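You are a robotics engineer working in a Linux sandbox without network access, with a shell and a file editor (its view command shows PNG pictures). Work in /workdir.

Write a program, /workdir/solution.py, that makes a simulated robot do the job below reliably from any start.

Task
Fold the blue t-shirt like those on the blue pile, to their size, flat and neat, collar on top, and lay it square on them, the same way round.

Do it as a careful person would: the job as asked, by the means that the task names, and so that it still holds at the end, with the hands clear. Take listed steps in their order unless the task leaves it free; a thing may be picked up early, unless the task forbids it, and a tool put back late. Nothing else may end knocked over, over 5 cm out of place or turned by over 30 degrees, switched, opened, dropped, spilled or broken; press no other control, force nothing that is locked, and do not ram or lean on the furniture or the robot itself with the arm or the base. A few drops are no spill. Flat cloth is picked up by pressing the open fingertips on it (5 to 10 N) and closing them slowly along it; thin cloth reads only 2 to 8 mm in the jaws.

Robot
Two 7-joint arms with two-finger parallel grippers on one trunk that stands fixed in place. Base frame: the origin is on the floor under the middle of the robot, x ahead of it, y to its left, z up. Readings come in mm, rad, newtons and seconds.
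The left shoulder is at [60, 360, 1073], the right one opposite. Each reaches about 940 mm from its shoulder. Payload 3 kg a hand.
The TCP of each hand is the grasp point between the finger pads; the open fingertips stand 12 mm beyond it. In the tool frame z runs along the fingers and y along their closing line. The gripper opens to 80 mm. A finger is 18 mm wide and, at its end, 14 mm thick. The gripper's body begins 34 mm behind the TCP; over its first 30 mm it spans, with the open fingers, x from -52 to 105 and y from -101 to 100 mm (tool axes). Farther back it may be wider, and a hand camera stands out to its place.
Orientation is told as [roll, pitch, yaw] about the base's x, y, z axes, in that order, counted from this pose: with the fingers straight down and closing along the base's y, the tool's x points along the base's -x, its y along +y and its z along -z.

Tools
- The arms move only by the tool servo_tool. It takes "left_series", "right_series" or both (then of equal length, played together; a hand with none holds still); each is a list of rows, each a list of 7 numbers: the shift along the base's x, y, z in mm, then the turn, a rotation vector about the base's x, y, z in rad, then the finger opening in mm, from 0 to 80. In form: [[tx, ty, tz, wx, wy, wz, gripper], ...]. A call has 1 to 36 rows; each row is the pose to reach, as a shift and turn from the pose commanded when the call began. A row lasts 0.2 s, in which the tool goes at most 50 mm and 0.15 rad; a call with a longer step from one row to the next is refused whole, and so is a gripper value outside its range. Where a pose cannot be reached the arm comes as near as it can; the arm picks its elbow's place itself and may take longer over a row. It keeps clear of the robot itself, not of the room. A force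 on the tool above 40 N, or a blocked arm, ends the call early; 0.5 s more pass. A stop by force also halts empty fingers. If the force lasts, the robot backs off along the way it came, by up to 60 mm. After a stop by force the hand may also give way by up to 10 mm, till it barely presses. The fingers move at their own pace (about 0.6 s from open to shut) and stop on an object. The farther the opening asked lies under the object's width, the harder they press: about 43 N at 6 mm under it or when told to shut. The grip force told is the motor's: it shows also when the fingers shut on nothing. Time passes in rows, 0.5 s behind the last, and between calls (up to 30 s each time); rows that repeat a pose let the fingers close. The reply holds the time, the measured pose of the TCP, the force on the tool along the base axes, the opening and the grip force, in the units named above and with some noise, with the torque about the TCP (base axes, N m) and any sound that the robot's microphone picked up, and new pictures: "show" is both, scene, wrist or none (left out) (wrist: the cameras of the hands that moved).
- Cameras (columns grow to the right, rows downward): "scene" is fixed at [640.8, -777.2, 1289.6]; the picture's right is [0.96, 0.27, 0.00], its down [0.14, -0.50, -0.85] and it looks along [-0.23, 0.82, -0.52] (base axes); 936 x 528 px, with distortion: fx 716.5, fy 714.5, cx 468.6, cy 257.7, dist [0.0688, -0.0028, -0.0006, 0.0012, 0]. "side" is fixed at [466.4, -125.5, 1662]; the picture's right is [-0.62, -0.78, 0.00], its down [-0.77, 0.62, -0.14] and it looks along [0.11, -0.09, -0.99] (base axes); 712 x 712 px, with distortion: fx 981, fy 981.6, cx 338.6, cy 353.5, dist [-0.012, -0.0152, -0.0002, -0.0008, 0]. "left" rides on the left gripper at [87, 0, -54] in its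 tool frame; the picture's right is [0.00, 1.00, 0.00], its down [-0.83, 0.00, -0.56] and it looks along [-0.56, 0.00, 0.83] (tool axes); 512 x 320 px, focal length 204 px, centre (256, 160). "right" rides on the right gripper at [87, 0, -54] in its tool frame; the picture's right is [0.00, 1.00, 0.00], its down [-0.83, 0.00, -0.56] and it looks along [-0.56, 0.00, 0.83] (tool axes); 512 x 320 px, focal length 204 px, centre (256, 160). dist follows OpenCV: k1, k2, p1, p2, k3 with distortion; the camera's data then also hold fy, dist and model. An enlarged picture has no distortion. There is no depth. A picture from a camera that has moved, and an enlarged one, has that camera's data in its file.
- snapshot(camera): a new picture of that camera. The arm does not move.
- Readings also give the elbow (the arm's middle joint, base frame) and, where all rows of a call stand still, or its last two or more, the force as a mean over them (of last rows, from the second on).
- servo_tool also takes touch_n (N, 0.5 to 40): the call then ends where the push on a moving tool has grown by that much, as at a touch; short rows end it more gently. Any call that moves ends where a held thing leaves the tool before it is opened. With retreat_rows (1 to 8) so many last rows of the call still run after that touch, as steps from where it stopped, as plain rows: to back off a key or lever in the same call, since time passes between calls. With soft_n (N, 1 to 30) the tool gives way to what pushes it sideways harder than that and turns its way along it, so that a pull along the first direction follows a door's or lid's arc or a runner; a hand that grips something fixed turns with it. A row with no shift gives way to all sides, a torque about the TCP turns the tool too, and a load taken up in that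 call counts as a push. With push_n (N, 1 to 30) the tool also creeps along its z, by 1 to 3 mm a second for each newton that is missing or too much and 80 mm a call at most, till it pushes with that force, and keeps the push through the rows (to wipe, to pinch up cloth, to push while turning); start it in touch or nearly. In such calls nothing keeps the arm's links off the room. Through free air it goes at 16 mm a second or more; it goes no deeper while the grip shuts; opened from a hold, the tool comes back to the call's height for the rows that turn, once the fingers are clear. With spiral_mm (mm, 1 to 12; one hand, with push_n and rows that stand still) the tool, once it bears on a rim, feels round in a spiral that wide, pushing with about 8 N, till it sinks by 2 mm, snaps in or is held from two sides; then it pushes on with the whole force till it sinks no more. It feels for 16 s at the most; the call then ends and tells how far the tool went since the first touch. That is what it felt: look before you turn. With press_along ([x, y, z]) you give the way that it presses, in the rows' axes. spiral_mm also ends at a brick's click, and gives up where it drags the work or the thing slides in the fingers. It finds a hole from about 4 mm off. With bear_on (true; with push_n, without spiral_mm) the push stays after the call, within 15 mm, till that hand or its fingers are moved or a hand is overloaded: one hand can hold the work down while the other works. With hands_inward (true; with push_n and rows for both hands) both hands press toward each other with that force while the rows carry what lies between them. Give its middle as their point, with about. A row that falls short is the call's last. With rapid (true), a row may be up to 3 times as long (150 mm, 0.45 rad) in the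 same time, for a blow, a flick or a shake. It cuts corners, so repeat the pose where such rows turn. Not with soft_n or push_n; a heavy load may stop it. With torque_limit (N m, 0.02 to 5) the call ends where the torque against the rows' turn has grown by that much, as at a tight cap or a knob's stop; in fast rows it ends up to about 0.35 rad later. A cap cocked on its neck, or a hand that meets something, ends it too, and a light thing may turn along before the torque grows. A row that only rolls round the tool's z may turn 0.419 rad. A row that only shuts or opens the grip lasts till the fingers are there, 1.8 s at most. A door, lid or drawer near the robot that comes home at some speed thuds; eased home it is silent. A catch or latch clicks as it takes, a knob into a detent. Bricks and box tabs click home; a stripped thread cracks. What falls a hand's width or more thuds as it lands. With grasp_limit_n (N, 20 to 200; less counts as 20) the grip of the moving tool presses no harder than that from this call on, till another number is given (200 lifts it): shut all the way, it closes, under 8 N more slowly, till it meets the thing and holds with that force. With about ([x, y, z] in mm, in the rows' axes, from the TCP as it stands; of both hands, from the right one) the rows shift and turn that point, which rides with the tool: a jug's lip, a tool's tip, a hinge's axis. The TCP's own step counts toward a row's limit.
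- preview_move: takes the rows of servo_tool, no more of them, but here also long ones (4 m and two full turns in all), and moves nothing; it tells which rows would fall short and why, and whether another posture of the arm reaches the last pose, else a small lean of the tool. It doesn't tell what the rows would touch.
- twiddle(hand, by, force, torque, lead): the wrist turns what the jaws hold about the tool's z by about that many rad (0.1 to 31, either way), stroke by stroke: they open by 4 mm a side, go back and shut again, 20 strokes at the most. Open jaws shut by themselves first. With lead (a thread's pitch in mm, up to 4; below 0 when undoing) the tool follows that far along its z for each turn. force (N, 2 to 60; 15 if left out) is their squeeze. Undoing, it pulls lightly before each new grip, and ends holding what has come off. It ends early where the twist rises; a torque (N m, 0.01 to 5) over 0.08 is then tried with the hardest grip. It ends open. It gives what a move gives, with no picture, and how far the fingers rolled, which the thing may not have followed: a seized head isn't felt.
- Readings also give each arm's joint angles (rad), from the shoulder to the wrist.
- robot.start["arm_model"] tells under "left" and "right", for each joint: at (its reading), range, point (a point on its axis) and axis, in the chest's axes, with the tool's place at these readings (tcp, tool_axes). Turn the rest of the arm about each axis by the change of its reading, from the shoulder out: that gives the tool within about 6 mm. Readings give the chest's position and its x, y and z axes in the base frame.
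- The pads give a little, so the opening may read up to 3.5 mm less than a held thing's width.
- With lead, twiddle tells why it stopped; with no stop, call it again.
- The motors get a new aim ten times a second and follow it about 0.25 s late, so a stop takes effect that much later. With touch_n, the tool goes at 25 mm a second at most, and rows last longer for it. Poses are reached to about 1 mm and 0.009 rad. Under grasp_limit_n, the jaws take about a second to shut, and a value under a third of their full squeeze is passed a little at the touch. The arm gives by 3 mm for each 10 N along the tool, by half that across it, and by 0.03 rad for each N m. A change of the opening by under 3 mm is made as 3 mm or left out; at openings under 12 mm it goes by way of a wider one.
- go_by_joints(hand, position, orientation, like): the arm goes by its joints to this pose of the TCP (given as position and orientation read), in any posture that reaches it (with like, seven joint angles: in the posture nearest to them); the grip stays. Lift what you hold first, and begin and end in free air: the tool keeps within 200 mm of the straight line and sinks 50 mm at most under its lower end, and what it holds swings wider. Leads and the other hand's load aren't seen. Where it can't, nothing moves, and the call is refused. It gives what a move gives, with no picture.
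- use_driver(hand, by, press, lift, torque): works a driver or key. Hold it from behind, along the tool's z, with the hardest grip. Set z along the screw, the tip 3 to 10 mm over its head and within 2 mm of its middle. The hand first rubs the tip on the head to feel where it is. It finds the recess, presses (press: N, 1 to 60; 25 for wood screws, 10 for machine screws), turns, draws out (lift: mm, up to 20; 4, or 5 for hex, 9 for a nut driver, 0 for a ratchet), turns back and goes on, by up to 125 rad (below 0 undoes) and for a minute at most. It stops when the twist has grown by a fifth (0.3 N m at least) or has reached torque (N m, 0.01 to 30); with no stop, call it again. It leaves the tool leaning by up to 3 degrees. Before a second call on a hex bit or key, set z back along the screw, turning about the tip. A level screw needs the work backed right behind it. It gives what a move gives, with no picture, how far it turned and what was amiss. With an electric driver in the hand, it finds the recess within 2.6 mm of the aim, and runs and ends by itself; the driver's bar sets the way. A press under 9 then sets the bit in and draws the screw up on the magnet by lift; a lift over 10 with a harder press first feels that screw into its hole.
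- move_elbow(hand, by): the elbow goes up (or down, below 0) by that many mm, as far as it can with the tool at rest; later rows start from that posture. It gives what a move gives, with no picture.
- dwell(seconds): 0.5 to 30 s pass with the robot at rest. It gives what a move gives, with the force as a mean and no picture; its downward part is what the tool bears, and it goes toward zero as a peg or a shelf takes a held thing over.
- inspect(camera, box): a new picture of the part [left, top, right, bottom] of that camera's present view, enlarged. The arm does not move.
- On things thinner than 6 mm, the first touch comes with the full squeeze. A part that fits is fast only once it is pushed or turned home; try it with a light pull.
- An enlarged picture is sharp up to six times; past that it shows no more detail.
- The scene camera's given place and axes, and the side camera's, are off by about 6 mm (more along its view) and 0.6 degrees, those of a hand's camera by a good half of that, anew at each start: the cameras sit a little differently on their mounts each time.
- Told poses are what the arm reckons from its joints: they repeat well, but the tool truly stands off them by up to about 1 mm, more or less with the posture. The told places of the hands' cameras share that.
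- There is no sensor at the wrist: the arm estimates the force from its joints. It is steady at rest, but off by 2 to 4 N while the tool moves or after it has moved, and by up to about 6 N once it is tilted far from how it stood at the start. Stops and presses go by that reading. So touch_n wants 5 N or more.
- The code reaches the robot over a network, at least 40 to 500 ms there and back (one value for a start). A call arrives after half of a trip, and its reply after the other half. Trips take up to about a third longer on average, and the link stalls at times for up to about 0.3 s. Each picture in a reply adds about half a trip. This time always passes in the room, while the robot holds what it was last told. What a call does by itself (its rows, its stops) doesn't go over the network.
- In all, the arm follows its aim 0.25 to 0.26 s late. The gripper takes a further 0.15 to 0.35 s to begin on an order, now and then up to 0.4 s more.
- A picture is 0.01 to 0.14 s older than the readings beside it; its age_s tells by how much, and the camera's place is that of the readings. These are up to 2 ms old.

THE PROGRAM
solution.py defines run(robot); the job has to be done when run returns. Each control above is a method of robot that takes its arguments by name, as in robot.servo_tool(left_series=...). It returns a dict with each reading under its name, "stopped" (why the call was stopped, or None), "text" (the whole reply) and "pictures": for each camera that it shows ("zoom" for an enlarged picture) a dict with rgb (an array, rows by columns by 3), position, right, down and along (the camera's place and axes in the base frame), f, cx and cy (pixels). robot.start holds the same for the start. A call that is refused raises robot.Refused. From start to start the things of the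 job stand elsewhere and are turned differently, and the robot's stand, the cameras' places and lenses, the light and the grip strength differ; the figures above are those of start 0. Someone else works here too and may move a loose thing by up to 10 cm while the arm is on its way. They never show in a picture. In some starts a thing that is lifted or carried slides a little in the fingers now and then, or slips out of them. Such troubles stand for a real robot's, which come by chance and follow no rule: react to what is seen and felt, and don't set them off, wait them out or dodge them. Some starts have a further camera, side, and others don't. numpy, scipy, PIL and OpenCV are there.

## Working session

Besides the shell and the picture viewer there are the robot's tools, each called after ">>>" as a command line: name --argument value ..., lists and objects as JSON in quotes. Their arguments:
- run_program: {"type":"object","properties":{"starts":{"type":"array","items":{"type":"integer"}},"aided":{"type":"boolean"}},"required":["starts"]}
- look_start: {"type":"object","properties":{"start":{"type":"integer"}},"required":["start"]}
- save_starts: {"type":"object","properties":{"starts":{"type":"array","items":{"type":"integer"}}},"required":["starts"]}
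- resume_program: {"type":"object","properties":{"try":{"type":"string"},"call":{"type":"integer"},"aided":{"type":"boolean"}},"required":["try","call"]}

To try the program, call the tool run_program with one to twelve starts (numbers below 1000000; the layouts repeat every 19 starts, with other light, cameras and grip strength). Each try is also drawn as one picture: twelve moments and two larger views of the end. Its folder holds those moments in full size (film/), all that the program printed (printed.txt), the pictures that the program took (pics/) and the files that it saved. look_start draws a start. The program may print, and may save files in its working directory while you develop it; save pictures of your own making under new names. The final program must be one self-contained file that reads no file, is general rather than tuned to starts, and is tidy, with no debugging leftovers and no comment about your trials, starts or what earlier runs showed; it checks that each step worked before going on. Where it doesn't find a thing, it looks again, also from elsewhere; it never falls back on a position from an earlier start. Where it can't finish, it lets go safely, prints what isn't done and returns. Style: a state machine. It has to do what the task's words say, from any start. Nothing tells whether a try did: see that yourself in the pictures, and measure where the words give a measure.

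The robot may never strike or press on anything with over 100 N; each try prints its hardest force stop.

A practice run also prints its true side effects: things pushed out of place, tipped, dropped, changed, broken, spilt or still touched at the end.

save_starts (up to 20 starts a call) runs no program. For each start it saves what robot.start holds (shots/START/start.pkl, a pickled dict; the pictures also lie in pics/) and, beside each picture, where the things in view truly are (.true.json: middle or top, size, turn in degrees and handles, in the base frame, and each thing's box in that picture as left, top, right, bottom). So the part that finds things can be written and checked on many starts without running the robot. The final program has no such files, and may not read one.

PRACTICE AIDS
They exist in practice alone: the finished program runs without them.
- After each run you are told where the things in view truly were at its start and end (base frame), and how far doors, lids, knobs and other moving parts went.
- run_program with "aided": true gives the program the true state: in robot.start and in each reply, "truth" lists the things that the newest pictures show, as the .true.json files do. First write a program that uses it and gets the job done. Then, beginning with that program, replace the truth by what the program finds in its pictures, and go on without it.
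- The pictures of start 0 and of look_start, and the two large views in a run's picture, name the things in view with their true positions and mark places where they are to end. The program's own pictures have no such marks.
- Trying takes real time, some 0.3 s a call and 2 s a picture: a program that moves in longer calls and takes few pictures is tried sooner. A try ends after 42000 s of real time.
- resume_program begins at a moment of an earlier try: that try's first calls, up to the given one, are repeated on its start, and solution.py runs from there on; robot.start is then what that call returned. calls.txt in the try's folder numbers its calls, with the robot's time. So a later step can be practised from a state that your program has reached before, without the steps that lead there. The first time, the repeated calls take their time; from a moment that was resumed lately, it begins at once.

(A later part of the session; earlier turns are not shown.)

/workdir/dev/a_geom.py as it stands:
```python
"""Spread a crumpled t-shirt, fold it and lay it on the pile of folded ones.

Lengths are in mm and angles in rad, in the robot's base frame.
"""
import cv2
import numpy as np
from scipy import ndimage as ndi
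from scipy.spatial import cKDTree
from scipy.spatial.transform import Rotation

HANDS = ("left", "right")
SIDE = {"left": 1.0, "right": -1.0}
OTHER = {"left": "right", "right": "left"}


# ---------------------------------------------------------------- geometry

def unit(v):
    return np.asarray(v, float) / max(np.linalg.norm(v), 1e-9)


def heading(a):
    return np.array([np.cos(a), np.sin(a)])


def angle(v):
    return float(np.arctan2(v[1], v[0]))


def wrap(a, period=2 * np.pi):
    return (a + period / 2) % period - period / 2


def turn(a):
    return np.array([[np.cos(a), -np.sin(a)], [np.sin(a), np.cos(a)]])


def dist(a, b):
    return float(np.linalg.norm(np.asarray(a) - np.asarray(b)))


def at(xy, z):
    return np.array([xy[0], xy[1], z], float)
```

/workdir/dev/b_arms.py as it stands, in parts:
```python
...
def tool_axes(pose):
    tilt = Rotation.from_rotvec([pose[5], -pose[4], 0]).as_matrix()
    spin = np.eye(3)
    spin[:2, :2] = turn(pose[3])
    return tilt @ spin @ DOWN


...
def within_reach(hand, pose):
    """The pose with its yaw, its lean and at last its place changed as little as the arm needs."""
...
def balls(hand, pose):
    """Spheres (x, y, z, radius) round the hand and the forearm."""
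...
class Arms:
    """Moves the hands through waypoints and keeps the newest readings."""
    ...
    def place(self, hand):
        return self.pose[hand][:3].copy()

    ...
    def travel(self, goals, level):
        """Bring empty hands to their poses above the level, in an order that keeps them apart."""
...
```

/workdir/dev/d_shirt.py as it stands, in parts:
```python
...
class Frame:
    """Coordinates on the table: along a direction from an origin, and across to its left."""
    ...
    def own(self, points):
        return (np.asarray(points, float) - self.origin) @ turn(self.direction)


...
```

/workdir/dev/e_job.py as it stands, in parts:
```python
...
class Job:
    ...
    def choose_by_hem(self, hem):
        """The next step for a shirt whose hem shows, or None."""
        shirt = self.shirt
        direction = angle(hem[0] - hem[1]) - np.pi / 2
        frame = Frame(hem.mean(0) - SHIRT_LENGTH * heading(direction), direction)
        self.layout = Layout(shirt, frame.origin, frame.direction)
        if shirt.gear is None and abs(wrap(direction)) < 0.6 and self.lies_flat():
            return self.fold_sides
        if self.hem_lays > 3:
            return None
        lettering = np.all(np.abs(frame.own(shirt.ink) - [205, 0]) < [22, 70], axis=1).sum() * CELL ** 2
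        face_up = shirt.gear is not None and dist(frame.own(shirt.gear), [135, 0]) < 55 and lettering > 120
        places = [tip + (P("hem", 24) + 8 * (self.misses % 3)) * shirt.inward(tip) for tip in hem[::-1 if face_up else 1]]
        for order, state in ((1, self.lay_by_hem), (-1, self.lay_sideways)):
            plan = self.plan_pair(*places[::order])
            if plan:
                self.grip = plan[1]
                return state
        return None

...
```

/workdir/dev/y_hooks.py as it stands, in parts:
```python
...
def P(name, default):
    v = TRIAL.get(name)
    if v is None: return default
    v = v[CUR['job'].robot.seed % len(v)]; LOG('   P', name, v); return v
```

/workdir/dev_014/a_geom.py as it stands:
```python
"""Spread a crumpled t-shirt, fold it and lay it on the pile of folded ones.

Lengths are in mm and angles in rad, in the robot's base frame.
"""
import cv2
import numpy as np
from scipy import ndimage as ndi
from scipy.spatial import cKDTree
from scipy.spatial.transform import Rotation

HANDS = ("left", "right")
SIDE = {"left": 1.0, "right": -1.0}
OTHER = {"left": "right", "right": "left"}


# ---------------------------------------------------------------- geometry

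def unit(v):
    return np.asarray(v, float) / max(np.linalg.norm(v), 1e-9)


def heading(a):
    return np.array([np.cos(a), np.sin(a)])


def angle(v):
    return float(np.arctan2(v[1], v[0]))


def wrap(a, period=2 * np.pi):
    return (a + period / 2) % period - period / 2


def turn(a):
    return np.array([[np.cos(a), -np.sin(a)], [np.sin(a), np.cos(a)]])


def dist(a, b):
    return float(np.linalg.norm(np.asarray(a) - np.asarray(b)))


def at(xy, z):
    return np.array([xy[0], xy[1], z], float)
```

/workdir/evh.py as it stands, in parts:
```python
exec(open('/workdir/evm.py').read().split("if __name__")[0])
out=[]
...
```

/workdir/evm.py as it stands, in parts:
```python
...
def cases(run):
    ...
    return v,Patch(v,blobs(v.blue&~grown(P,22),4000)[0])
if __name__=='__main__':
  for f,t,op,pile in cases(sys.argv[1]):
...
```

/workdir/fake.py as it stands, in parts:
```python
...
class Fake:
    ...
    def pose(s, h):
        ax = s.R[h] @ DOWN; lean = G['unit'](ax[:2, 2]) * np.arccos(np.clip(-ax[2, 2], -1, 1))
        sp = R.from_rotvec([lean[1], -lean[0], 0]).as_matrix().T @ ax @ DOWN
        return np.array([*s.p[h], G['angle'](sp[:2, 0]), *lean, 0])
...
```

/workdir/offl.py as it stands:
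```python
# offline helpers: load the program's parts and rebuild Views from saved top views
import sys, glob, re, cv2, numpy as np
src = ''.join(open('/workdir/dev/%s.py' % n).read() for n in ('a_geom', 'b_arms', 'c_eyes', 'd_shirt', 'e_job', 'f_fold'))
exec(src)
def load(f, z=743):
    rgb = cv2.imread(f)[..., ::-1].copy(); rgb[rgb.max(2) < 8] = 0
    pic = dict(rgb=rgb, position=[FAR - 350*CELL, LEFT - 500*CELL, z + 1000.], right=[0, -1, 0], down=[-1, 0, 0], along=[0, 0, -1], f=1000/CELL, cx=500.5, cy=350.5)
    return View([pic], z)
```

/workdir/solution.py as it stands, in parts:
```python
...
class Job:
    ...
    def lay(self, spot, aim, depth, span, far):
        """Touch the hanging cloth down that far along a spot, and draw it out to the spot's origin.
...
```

View /workdir/v/a.jpg

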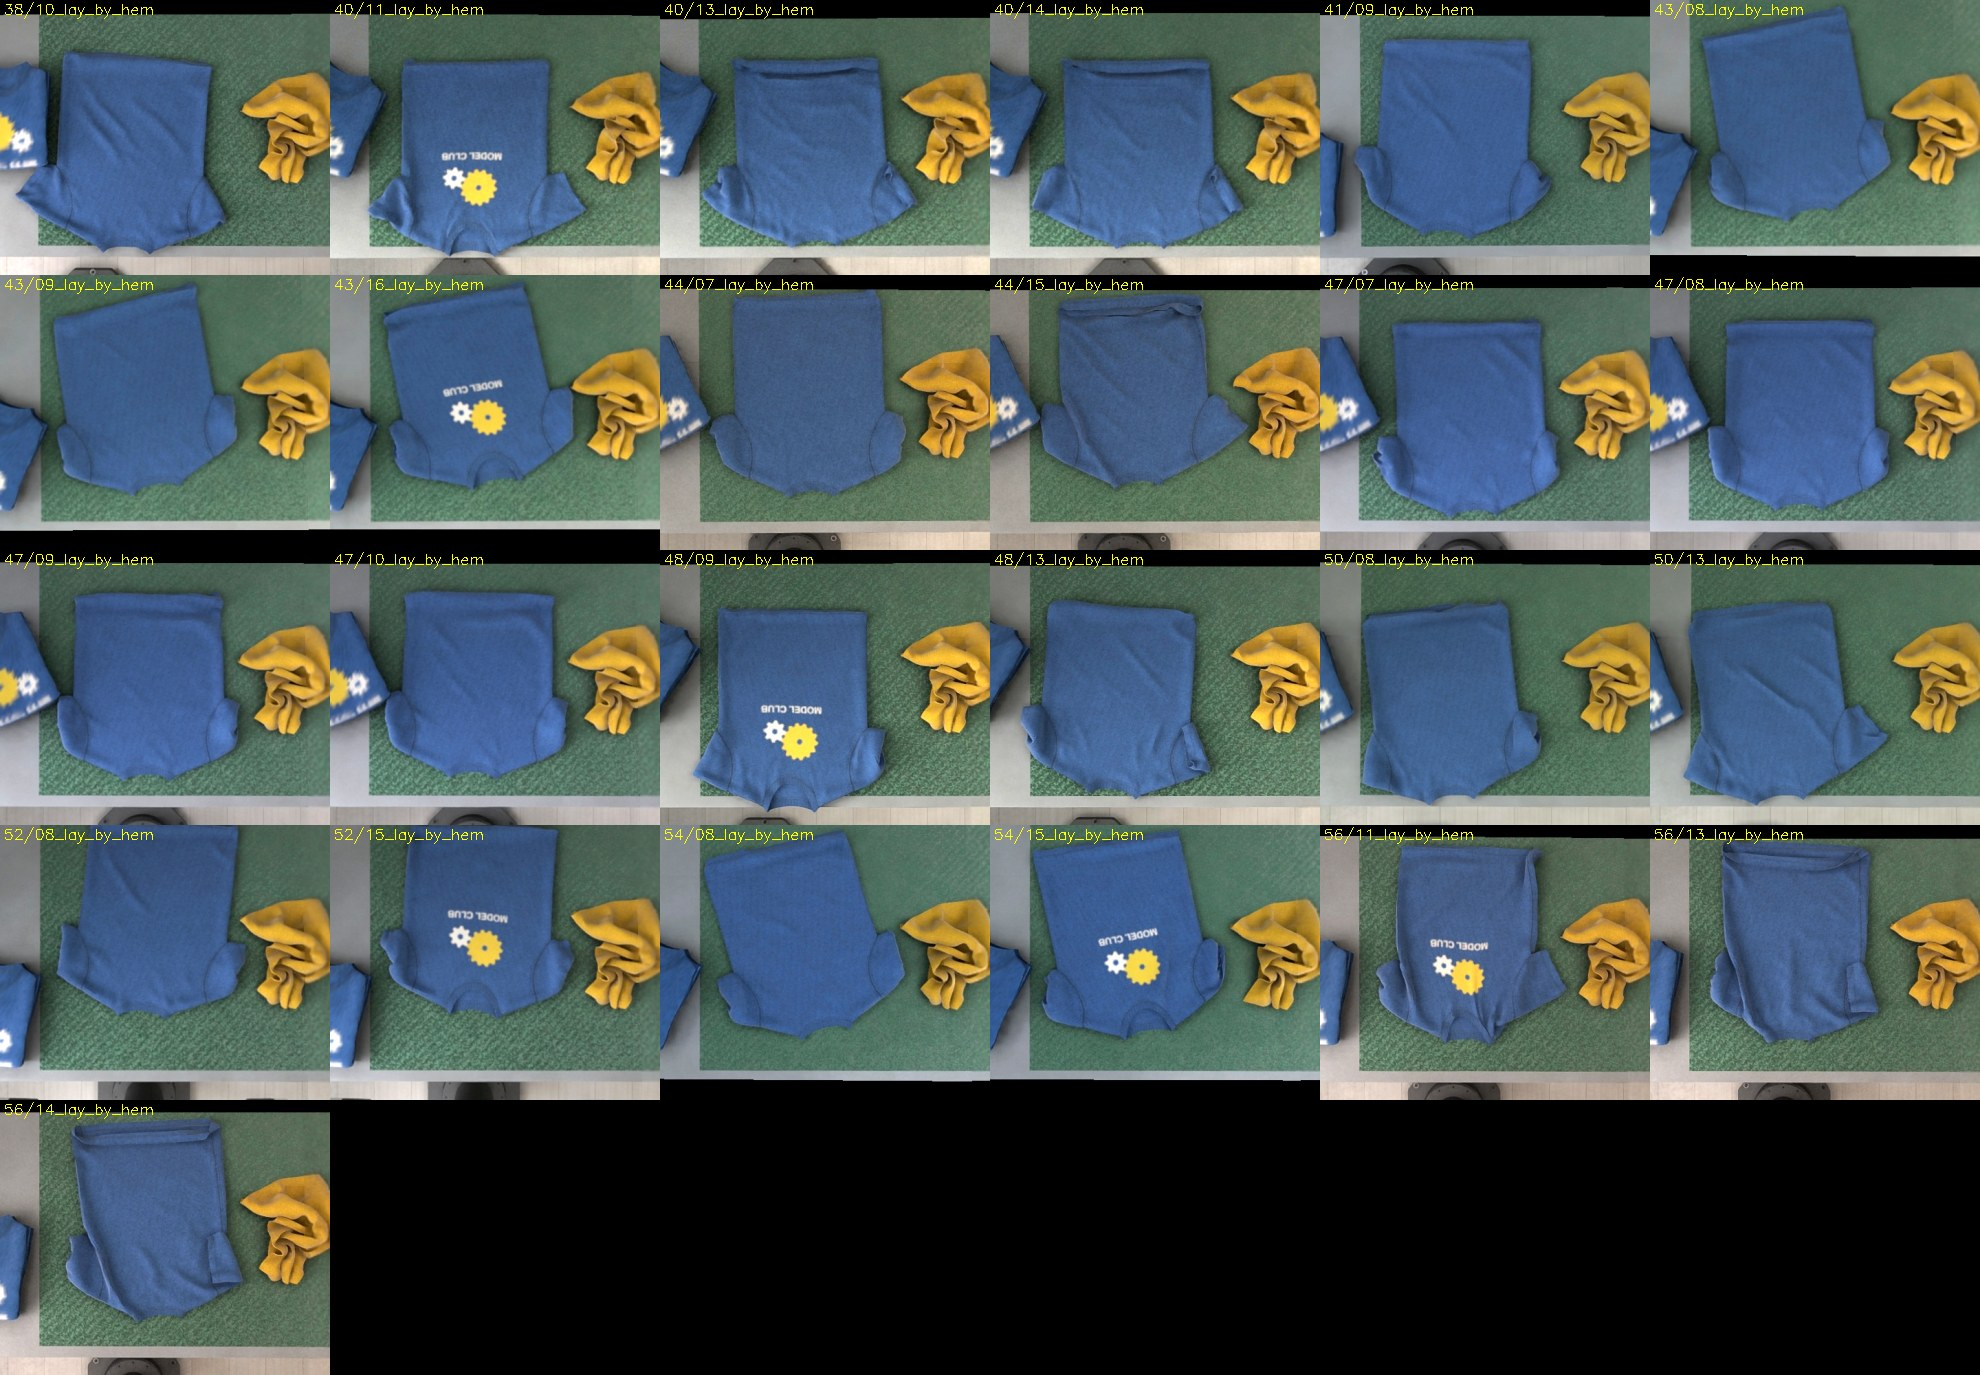

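```bash
cd /workdir && python3 tops.py 490 4 $(ls runs/016_*/top_*fold_sides* runs/016_*/top_*lay_sideways*); for s in 38 41 43 44 50 52 54; do echo == $s; grep -A12 "fold_sides" runs/016_start$s/log.txt | head -13 | cut -c1-210; done
```

```text
== 38
[2333/306 #105] fold_sides
   pinch {'l': ([566, 14, 754], 2.9, [-3.2, -0.0, 0.0], 0.3)}
   P slant 40
   let go {'l': ([509, -255, 768], 2.9)}
   pinch {'r': ([531, -404, 756], 6.6, [3.1, -0.0, 0.0], 0.1)}
   P slant 40
   let go {'r': ([505, -204, 768], 3.8)}
[2628/353 #117] fold_in_half
   look 11 area 73 gear None ([[790, -114, 746], [778, -387, 746], [473, -216, 758], [504, -263, 759], [453, -221, 742]], 0.49, 784.0)
   pinch {'l': ([451, -172, 757], 0.0, [-1.5, 0.0, -0.2], 0.3), 'r': ([456, -285, 758], 5.8, [1.6, -0.0, 0.2], 0.3)}
[2770/378 #126] assess
   let go {'r': ([456, -285, 758], 5.8), 'l': ([451, -172, 757], 0.0)}
   look 12 area 74 gear None ([[783, -114, 746], [777, -386, 747], [472, -215, 759], [500, -265, 757], [449, -223, 742]], 0.5, 783.0)
== 41
[1993/277 #93] fold_sides
   pinch {'l': ([549, -72, 757], 6.3, [-4.0, 0.1, -0.1], 0.3)}
   P slant 40
   let go {'l': ([499, -284, 768], 6.2)}
   pinch {'r': ([496, -466, 758], 2.4, [3.1, 0.2, -0.0], 0.1)}
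   P slant 40
   let go {'r': ([463, -252, 768], 2.4)}
[2340/324 #105] fold_in_half
   look 10 area 73 gear None ([[716, -149, 744], [726, -414, 742], [458, -268, 763], [514, -260, 760], [394, -262, 742]], 0.49, 786.0)
   pinch {'l': ([399, -212, 757], 0.0, [-1.5, 0.0, -0.2], 0.3), 'r': ([403, -338, 758], 2.1, [1.6, -0.0, 0.2], -0.4)}
[2492/350 #114] assess
   let go {'r': ([403, -338, 758], 2.1), 'l': ([399, -212, 757], 0.0)}
   !! #115 left hand out of reach, approached as far as the arm can: row 5 (row 5: the arm would meet the other arm; short by 14.0 mm and 0.0 rad)
== 43
[2157/288 #103] fold_sides
   elbow right [-0.  -0.4 -0.5  2.2 -0.2  1.3 -2.3]
   pinch {'l': ([542, -26, 756], 6.7, [-2.9, -0.0, -0.0], 0.1)}
   P slant 25
   let go {'l': ([552, -203, 768], 4.4)}
   pinch {'r': ([612, -381, 755], 3.6, [0.2, 0.0, 0.0], -0.1)}
   P slant 25
   let go {'r': ([553, -212, 768], 3.6)}
[2491/335 #116] fold_in_half
   look 10 area 76 gear None ([[757, -35, 742], [807, -320, 742], [539, -262, 762], [498, -182, 763], [436, -222, 742]], 0.52, 789.0)
[2496/341 #120] assess
   look 11 area 76 gear None ([[757, -35, 742], [807, -320, 742], [539, -262, 762], [498, -182, 763], [436, -222, 742]], 0.52, 789.0)
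[2498/343 #124] spread
== 44
[1644/221 #69] fold_sides
   pinch {'r': ([503, 147, 756], 6.0, [0.4, -0.2, -0.1], -0.2)}
   P slant 40
   let go {'r': ([468, -74, 768], 3.3)}
   elbow right [-0.1 -0.4 -0.4  2.2 -0.1  1.3 -2.3]
   pinch {'l': ([526, -243, 755], 3.9, [-3.1, -0.0, -0.0], 0.3)}
   P slant 40
   let go {'l': ([481, -54, 768], 3.9)}
[2067/281 #82] fold_in_half
   elbow right [ 0.8 -0.6  0.2  2.4 -0.4  1.  -2.1]
   look 8 area 70 gear None ([[708, 61, 746], [697, -210, 751], [450, -103, 781], [450, -77, 750], [373, -80, 743]], 0.48, 786.0)
   pinch {'l': ([372, -30, 757], 0.0, [-1.4, 0.0, -0.2], 0.2), 'r': ([389, -144, 757], 2.1, [1.7, -0.0, 0.2], 0.4)}
[2182/309 #92] assess
== 50
[3031/395 #144] fold_sides
   elbow right [-0.5 -0.3 -0.   2.2 -0.   1.3 -2.4]
   elbow left [ 0.2  0.5  0.4  2.  -0.3  0.7 -2.3]
   pinch {'l': ([564, 20, 757], 7.4, [-3.0, -0.0, -0.0], 0.3)}
   P slant 25
   let go {'l': ([560, -158, 768], 4.2)}
   pinch {'r': ([634, -383, 756], 2.7, [3.3, 0.2, 0.0], 0.1)}
   P slant 25
   let go {'r': ([576, -117, 768], 2.7)}
[3327/445 #158] fold_in_half
   look 14 area 77 gear None ([[841, 18, 743], [885, -256, 742], [571, -114, 770], [539, -162, 749], [503, -177, 742]], 0.52, 781.0)
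[3330/449 #162] assess
   look 15 area 77 gear None ([[841, 18, 743], [885, -256, 742], [571, -114, 770], [539, -162, 749], [503, -177, 742]], 0.52, 781.0)
== 52
[1496/219 #82] fold_sides
   elbow right [ 0.1 -0.4 -0.6  2.2 -0.2  1.3 -2.2]
   pinch {'l': ([549, 166, 755], 4.0, [-3.2, -0.0, 0.0], -0.1)}
   P slant 40
   let go {'l': ([494, -20, 769], 4.0)}
   pinch {'l': ([516, -201, 755], 2.9, [-3.2, -0.0, 0.0], -0.0)}
   P slant 40
   let go {'l': ([489, -21, 769], 2.9)}
[1871/268 #95] fold_in_half
   look 9 area 73 gear None ([[714, 116, 742], [712, -177, 751], [465, -74, 760], [457, 18, 758], [387, 4, 742]], 0.5, 781.0)
   !! #103 stopped in row 4 (left hand): the arm was blocked (arm near the other arm); the commanded pose is now the measured one
   !! #104 stopped in row 1 (left hand): the arm was blocked (arm near the other arm); the commanded pose is now the measured one
   pinch {'l': ([399, 62, 758], 2.2, [-1.6, -0.0, -0.2], 0.3), 'r': ([389, -48, 771], 0.0, [1.5, 0.0, 0.2], 0.3)}
== 54
[2059/269 #90] fold_sides
   pinch {'l': ([542, -170, 754], 4.9, [-2.9, -0.0, -0.0], 0.2)}
   P slant 10
   let go {'l': ([579, -339, 768], 3.4)}
   pinch {'r': ([640, -527, 754], 3.9, [0.3, 0.0, 0.0], 0.2)}
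   P slant 10
   let go {'r': ([581, -348, 768], 3.7)}
[2409/316 #102] fold_in_half
   look 9 area 78 gear None ([[769, -157, 742], [829, -439, 742], [559, -404, 758], [551, -327, 762], [455, -401, 742]], 0.53, 801.0)
   !! #107 left hand out of reach, approached as far as the arm can: row 23 (row 23: the arm would meet the other arm; short by 15.0 mm and 0.017 rad)
   pinch {'l': ([446, -320, 864], 35.0, [-1.3, 0.1, -0.2], 0.4), 'r': ([477, -450, 860], 36.6, [1.8, -0.1, 0.2], -0.1)}
[2419/328 #107] assess
   look 10 area 78 gear None ([[769, -157, 742], [829, -439, 742], [559, -404, 758], [551, -327, 762], [455, -401, 742]], 0.53, 801.0)
```

View /workdir/v/a.jpg

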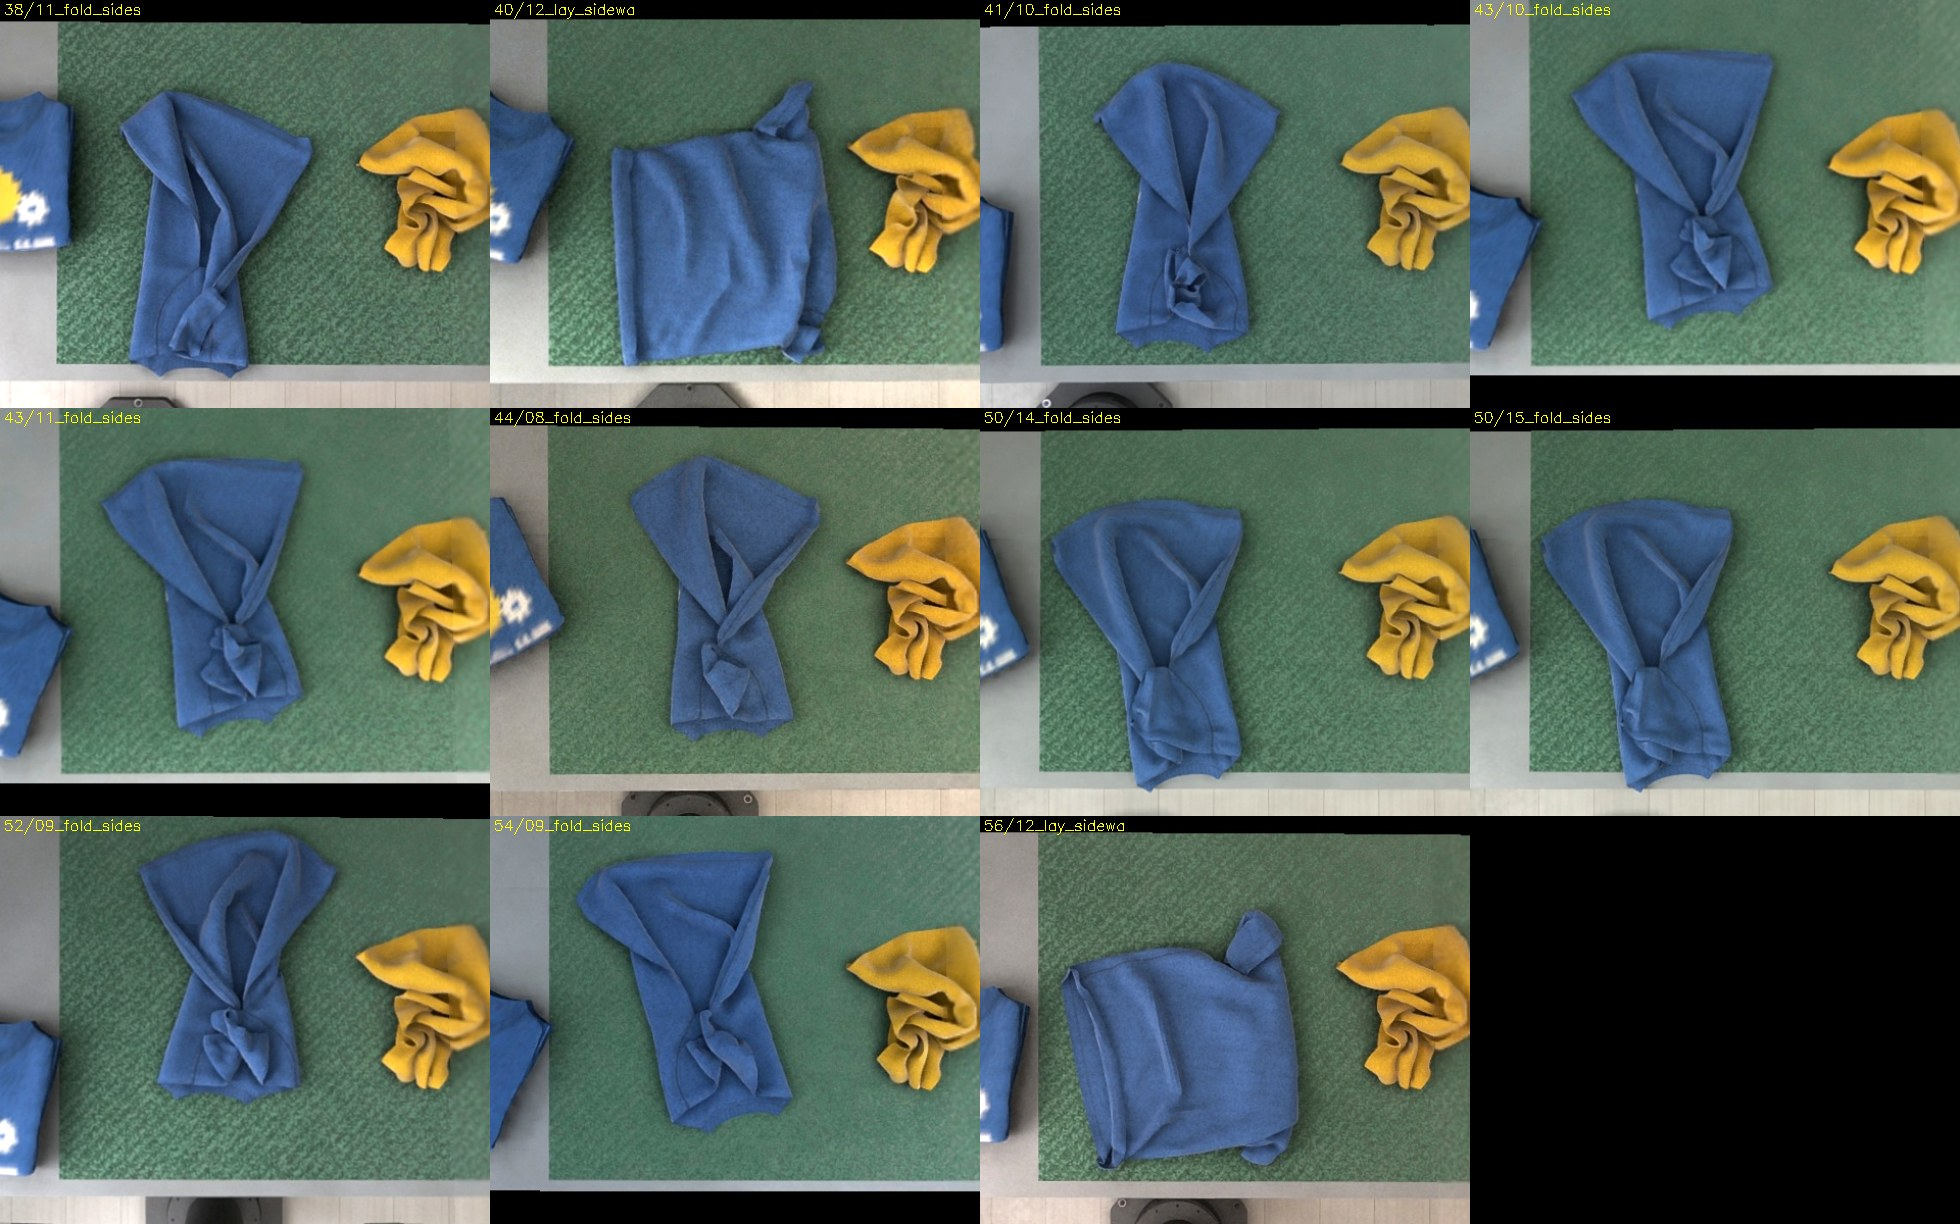

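```bash
cd /workdir && cat > /tmp/sl.py <<'E'
exec(open('/workdir/evm.py').read().split("if __name__")[0])
tiles=[]
for f,t,op,pile in cases('016'):
    if 'lay_by_hem' not in f or not re.search(r'(38/top_10|41/top_09|44/top_07|47/top_07|50/top_08|52/top_08|54/top_08|43/top_08|48/top_09)',f): continue
    im=cv2.imread(f); hm=t[:2,:2].mean(0); F=Frame(t[4,:2],angle(hm-t[4,:2]))
    for s in (1,-1):
        a,c=np.meshgrid(np.linspace(200,0,400),s*190+np.linspace(80,-80,320),indexing='ij'); P=F.place(np.dstack([a,c]))
        T=cv2.remap(im,((600-P[...,1])/1.5).astype('f4'),((1150-P[...,0])/1.5).astype('f4'),cv2.INTER_CUBIC); T=cv2.convertScaleAbs(T,alpha=1.6)
        for q in t[2:4]:
            o=F.own(q[:2]); cv2.circle(T,(int((s*190+80-o[1])*2),int((200-o[0])*2)),4,(0,0,255),-1)
            if o[1]*s>0: cv2.putText(T,'%s z%d'%(f[14:16],q[2]),(5,20),0,.6,(0,255,255),2)
        tiles.append(T)
cv2.imwrite('v/a.jpg',np.vstack([np.hstack(tiles[k:k+6]) for k in range(0,18,6)]),[1,88])
E
python3 /tmp/sl.py; python3 -c "import mujoco" 2>&1 | tail -1
```

```text
(no output)
```

View /workdir/v/a.jpg

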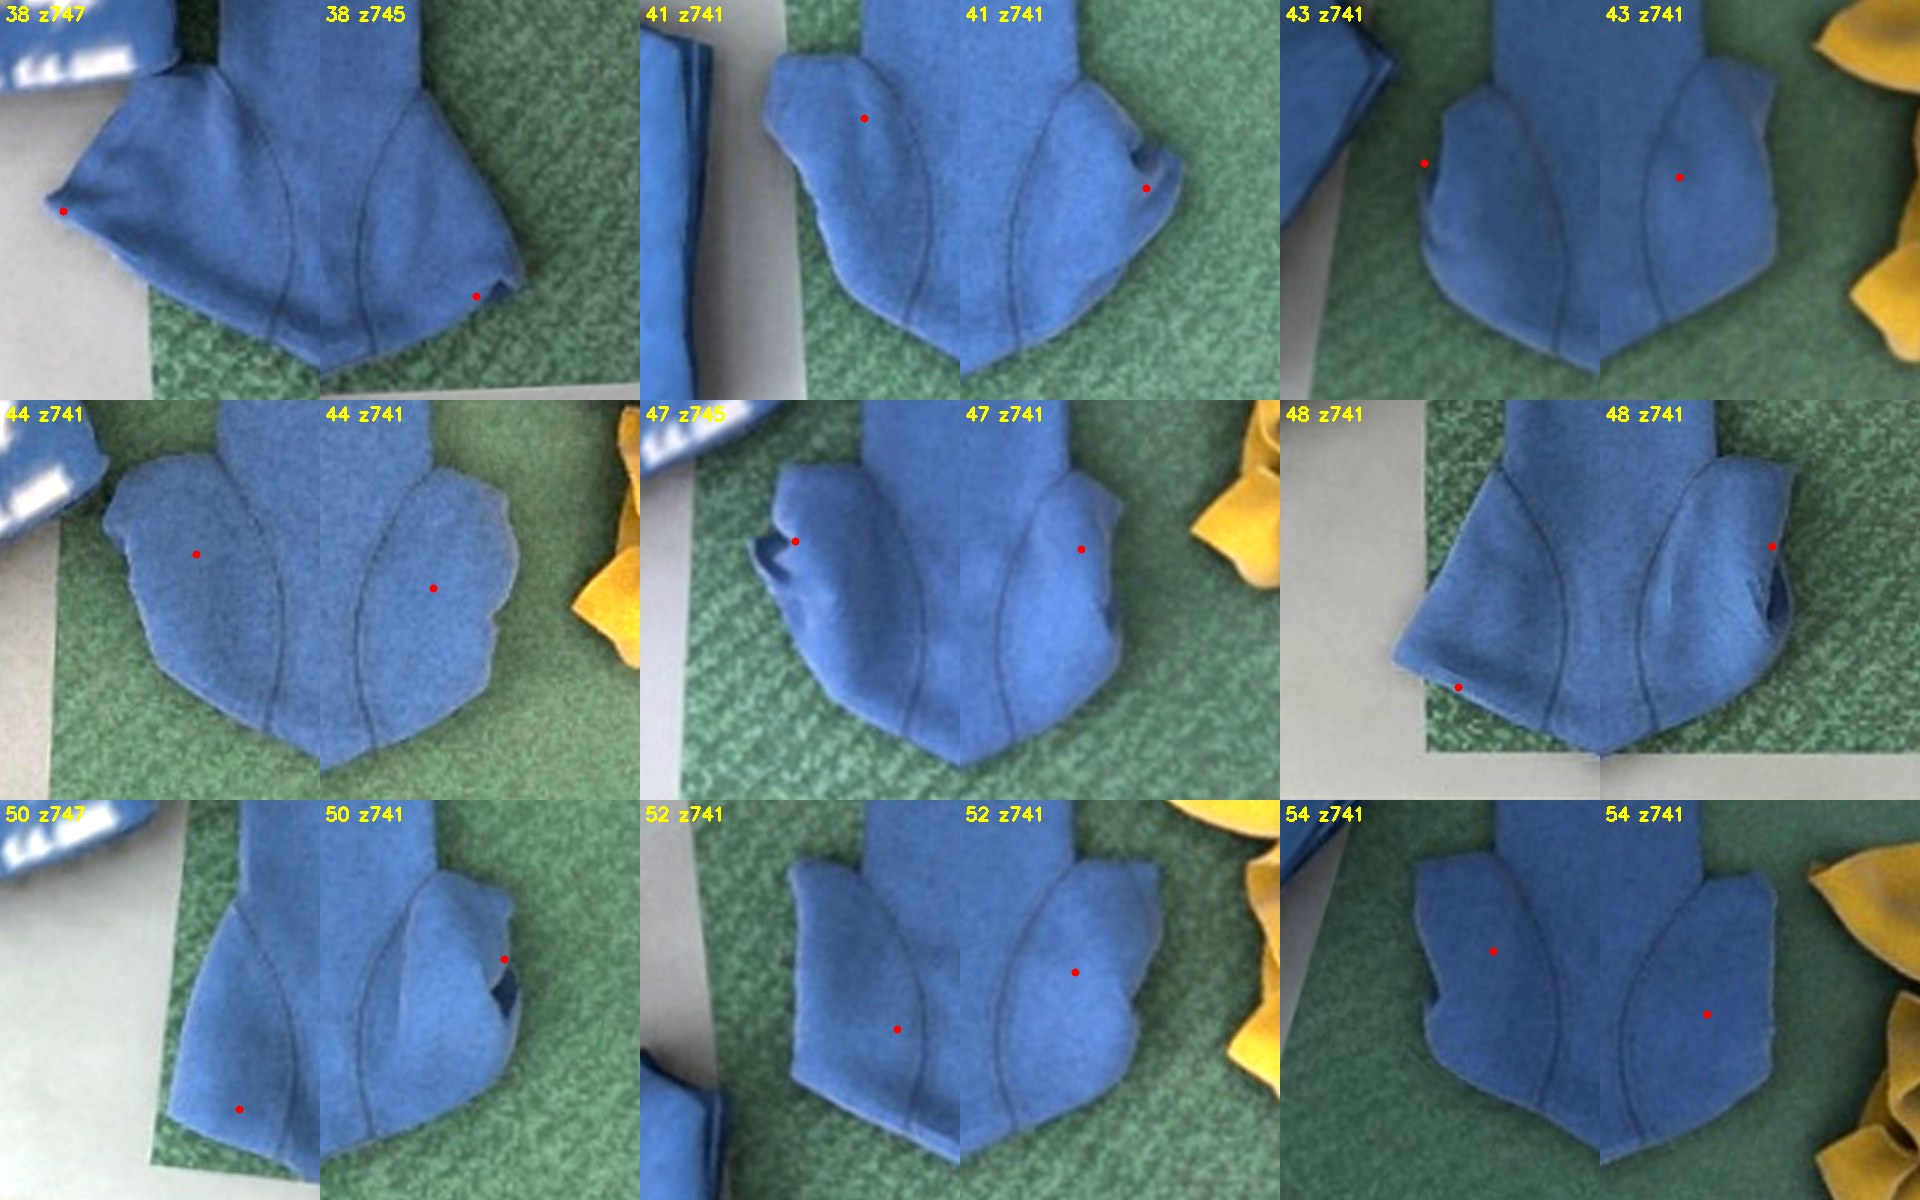

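```bash
cd /workdir
cat dev/a_geom.py dev/b_arms.py > solution.py && cat >> solution.py <<'E'

def run(robot):
    import pickle
    arms = Arms(robot); rng = np.random.default_rng(int(abs(robot.start['left_position'][0]) * 10)); out = []
    arms.travel({h: np.array([520, -100 + 260 * SIDE[h], 950, -SIDE[h] * 1.57, 0, 0, 40.]) for h in HANDS}, 950)
    def row(h, p): return [*(p[:3] - arms.pose[h][:3]).tolist(), *Rotation.from_matrix(tool_axes(p) @ tool_axes(arms.pose[h]).T).as_rotvec().tolist(), 40]
    for k in range(70):
        m = np.array([rng.uniform(330, 780), rng.uniform(-400, 150)]); z = rng.choice([800, 870, 1000]); line = np.pi / 2 + (rng.uniform(-.5, .5) if k % 4 else rng.uniform(-1.6, 1.3)); lean = rng.choice([0, .2, .3, .4])
        def poses(s): return {h: within_reach(h, np.array([*(m + SIDE[h] * s / 2 * heading(line)), z, line - (np.pi if h == 'left' else 0), *(-SIDE[h] * lean * heading(line)), 40.])) for h in HANDS}
        def ask(s):
            t = robot.preview_move(**{h + '_series': [row(h, poses(420)[h]), row(h, poses(s)[h])] for h in HANDS})['text']
            return t
        if 'every row' not in ask(400): continue
        lo, hi = 30., 400.
        for _ in range(6):
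            s = (lo + hi) / 2
            if 'every row' in ask(s): hi = s
            else: lo = s
        out.append((poses(hi), 'other arm' in ask(lo), m, z, line, lean, hi))
    pickle.dump(out, open('cal.pkl', 'wb'))
E
```

```text
(no output)
```

>>> run_program --starts '[1]'

```text
start 1: the program ran to its end; ended at 192 s after 561 calls; force stops 0; side effects: none; picture: runs/017_start1/film.png
truly, at the start (base frame, mm): blue t-shirt middle [570.0, -127.0, 762.0], its own corners (two of the hem, then the upper outer ends) [[517.0, -144.0, 743.0], [575.0, -122.0, 742.0], [595.0, -193.0, 741.0], [542.0, -7.0, 741.0]], the middle of its top edge [621.0, -98.0, 742.0], 22% lying open; yellow cloth middle [606.0, -517.0, 761.0], its own corners [[540.0, -456.0, 741.0], [494.0, -518.0, 761.0], [712.0, -594.0, 743.0], [651.0, -405.0, 743.0]], 24% lying open; folded blue t-shirt middle [610.0, 154.0, 771.0], turned -74.0 degrees; folded blue t-shirt middle [620.0, 165.0, 750.0], turned -76.0 degrees
truly, at the end (base frame, mm): blue t-shirt middle [570.0, -127.0, 762.0], its own corners (two of the hem, then the upper outer ends) [[517.0, -144.0, 743.0], [575.0, -122.0, 742.0], [595.0, -193.0, 741.0], [542.0, -7.0, 741.0]], the middle of its top edge [621.0, -98.0, 742.0], 22% lying open; folded blue t-shirt middle [610.0, 154.0, 771.0], turned -74.0 degrees; folded blue t-shirt middle [620.0, 165.0, 750.0], turned -76.0 degrees; blue pilot middle [578.0, 322.0, 758.0], turned -90.0 degrees; yellow cloth middle [606.0, -517.0, 761.0], its own corners [[540.0, -456.0, 741.0], [494.0, -518.0, 761.0], [712.0, -594.0, 743.0], [651.0, -405.0, 743.0]], 24% lying open; red pilot middle [438.0, 322.0, 758.0], turned -90.0 degrees; wing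 strut middle [690.0, 325.0, 792.0], turned -90.0 degrees; wing thumb nut middle [508.0, 372.0, 746.0], turned -90.0 degrees; brass sleeve middle [578.0, 382.0, 762.0], turned -90.0 degrees; wooden propeller middle [644.0, 382.0, 768.0], turned -90.0 degrees; wing strut middle [690.0, 363.0, 792.0], turned -90.0 degrees; strut block middle [668.0, 382.0, 755.0], turned -90.0 degrees; red tail fin middle [428.0, 412.0, 768.0], turned -82.0 degrees; wing strut middle [690.0, 401.0, 792.0], turned -90.0 degrees; brass sleeve middle [578.0, 432.0, 762.0], turned -90.0 degrees; wing thumb nut middle [508.0, 432.0, 746.0], turned -90.0 degrees
```

```bash
cd /workdir && cat > /tmp/c.py <<'E'
exec(open('/workdir/offl.py').read()); import pickle
for P,oth,m,z,line,lean,s in sorted(pickle.load(open(glob.glob('runs/017_*/cal.pkl')[0],'rb')),key=lambda r:(r[5],r[2][1])):
    a,b=(balls(h,P[h]) for h in HANDS); ap=np.linalg.norm(a[:,None,:3]-b[None,:,:3],axis=2)-a[:,None,3]-b[None,:,3]
    print(int(oth),m.round(),z,'%.1f'%line,lean,'span %d gap %d'%(s,ap.min()),*np.unravel_index(ap.argmin(),ap.shape))
E
python3 /tmp/c.py
```

```text
1 [ 475. -398.] 1000 2.5 0.0 span 255 gap -11 6 9
1 [ 565. -397.] 1000 1.1 0.0 span 76 gap -6 1 2
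1 [ 427. -392.] 1000 1.4 0.0 span 139 gap 23 6 6
1 [ 410. -271.] 1000 1.6 0.0 span 76 gap -39 6 6
1 [ 537. -269.] 1000 1.2 0.0 span 134 gap 18 6 6
1 [ 555. -267.] 800 1.7 0.0 span 145 gap 29 6 6
1 [ 707. -253.] 870 0.0 0.0 span 168 gap -21 5 2
1 [ 598. -200.] 1000 1.4 0.0 span 110 gap -5 6 6
1 [ 524. -192.] 800 1.5 0.0 span 82 gap -33 6 6
1 [ 624. -184.] 870 1.5 0.0 span 110 gap -5 6 6
1 [ 619. -179.] 870 2.1 0.0 span 168 gap 42 6 7
1 [ 560. -162.] 800 1.7 0.0 span 128 gap 12 6 6
1 [ 559. -154.] 870 1.6 0.0 span 82 gap -33 6 6
1 [756. -93.] 870 2.3 0.0 span 203 gap 59 6 7
1 [602. -92.] 1000 1.7 0.0 span 93 gap -22 6 6
1 [481. -41.] 1000 1.8 0.0 span 70 gap -45 6 6
1 [607. -20.] 870 1.7 0.0 span 76 gap -39 6 6
1 [763.  26.] 800 1.0 0.0 span 151 gap 34 7 6
1 [572.  79.] 1000 0.8 0.0 span 70 gap -45 6 6
1 [420. 123.] 870 1.3 0.0 span 87 gap -28 6 6
1 [ 416. -380.] 870 1.5 0.2 span 99 gap 25 0 2
1 [ 474. -374.] 870 1.7 0.2 span 128 gap 54 0 2
0 [ 760. -371.] 870 1.4 0.2 span 35 gap 44 2 2
1 [ 405. -345.] 870 1.9 0.2 span 134 gap 59 0 2
1 [ 436. -296.] 870 0.4 0.2 span 99 gap 4 0 2
0 [ 638. -289.] 1000 1.1 0.2 span 35 gap -28 0 2
1 [ 636. -232.] 870 1.5 0.2 span 64 gap -9 0 2
1 [ 779. -195.] 870 2.0 0.2 span 47 gap -5 0 2
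1 [ 569. -117.] 870 0.1 0.2 span 87 gap 7 8 6
0 [ 432. -109.] 1000 1.4 0.2 span 35 gap -38 0 2
1 [734. -64.] 870 1.6 0.2 span 53 gap -21 0 2
1 [683. -44.] 800 1.3 0.2 span 53 gap -21 1 1
0 [367. -44.] 1000 1.5 0.2 span 35 gap -38 0 2
1 [692. -32.] 1000 1.4 0.2 span 35 gap -38 0 2
0 [369.   9.] 800 1.2 0.2 span 35 gap -38 0 2
0 [332. 119.] 1000 1.0 0.2 span 35 gap -38 0 2
0 [656. 121.] 1000 1.6 0.2 span 35 gap -38 0 2
0 [ 550. -394.] 870 0.4 0.3 span 35 gap -33 1 2
0 [ 684. -383.] 800 1.1 0.3 span 35 gap 28 2 2
1 [ 405. -370.] 870 1.6 0.3 span 82 gap 22 0 2
0 [ 610. -319.] 800 1.1 0.3 span 35 gap -13 0 2
0 [ 511. -292.] 870 1.3 0.3 span 35 gap -23 0 2
0 [ 718. -273.] 1000 2.0 0.3 span 35 gap -5 0 2
0 [ 776. -244.] 870 1.6 0.3 span 35 gap 14 1 2
1 [ 645. -238.] 800 1.9 0.3 span 58 gap 0 0 2
0 [ 556. -237.] 1000 1.5 0.3 span 35 gap -23 2 0
1 [ 777. -223.] 1000 -0.0 0.3 span 261 gap 34 7 2
0 [ 378. -217.] 800 0.9 0.3 span 35 gap -43 2 0
1 [ 388. -186.] 800 1.2 0.3 span 53 gap -14 2 0
1 [ 333. -178.] 800 1.8 0.3 span 64 gap 0 2 0
1 [ 688. -156.] 870 1.3 0.3 span 41 gap -18 0 2
1 [ 730. -150.] 1000 1.7 0.3 span 41 gap -18 0 2
1 [ 731. -147.] 870 1.3 0.3 span 41 gap -16 0 2
0 [545. -98.] 800 1.7 0.3 span 35 gap -23 1 1
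0 [711. -91.] 1000 1.3 0.3 span 35 gap -23 0 2
0 [542. -72.] 800 1.6 0.3 span 35 gap -23 0 2
0 [549. -28.] 1000 1.3 0.3 span 35 gap -23 2 0
0 [687.  59.] 800 1.9 0.3 span 35 gap -23 1 1
0 [447. 127.] 800 2.0 0.3 span 35 gap -23 0 2
0 [ 681. -378.] 1000 1.9 0.4 span 35 gap 32 3 3
0 [ 589. -280.] 800 1.3 0.4 span 35 gap -9 2 0
0 [ 761. -270.] 870 1.8 0.4 span 35 gap 21 3 3
0 [ 532. -232.] 800 1.1 0.4 span 35 gap -9 2 0
0 [488. -95.] 1000 1.4 0.4 span 35 gap -9 2 0
0 [588. -82.] 1000 0.4 0.4 span 35 gap -9 0 2
0 [759. -80.] 870 1.8 0.4 span 35 gap -9 0 2
0 [454. -55.] 1000 1.2 0.4 span 35 gap -9 0 2
0 [469. -39.] 800 1.3 0.4 span 35 gap -9 0 2
0 [368. 117.] 870 1.7 0.4 span 35 gap -14 2 0
0 [367. 149.] 800 0.4 0.4 span 35 gap -9 0 2
```

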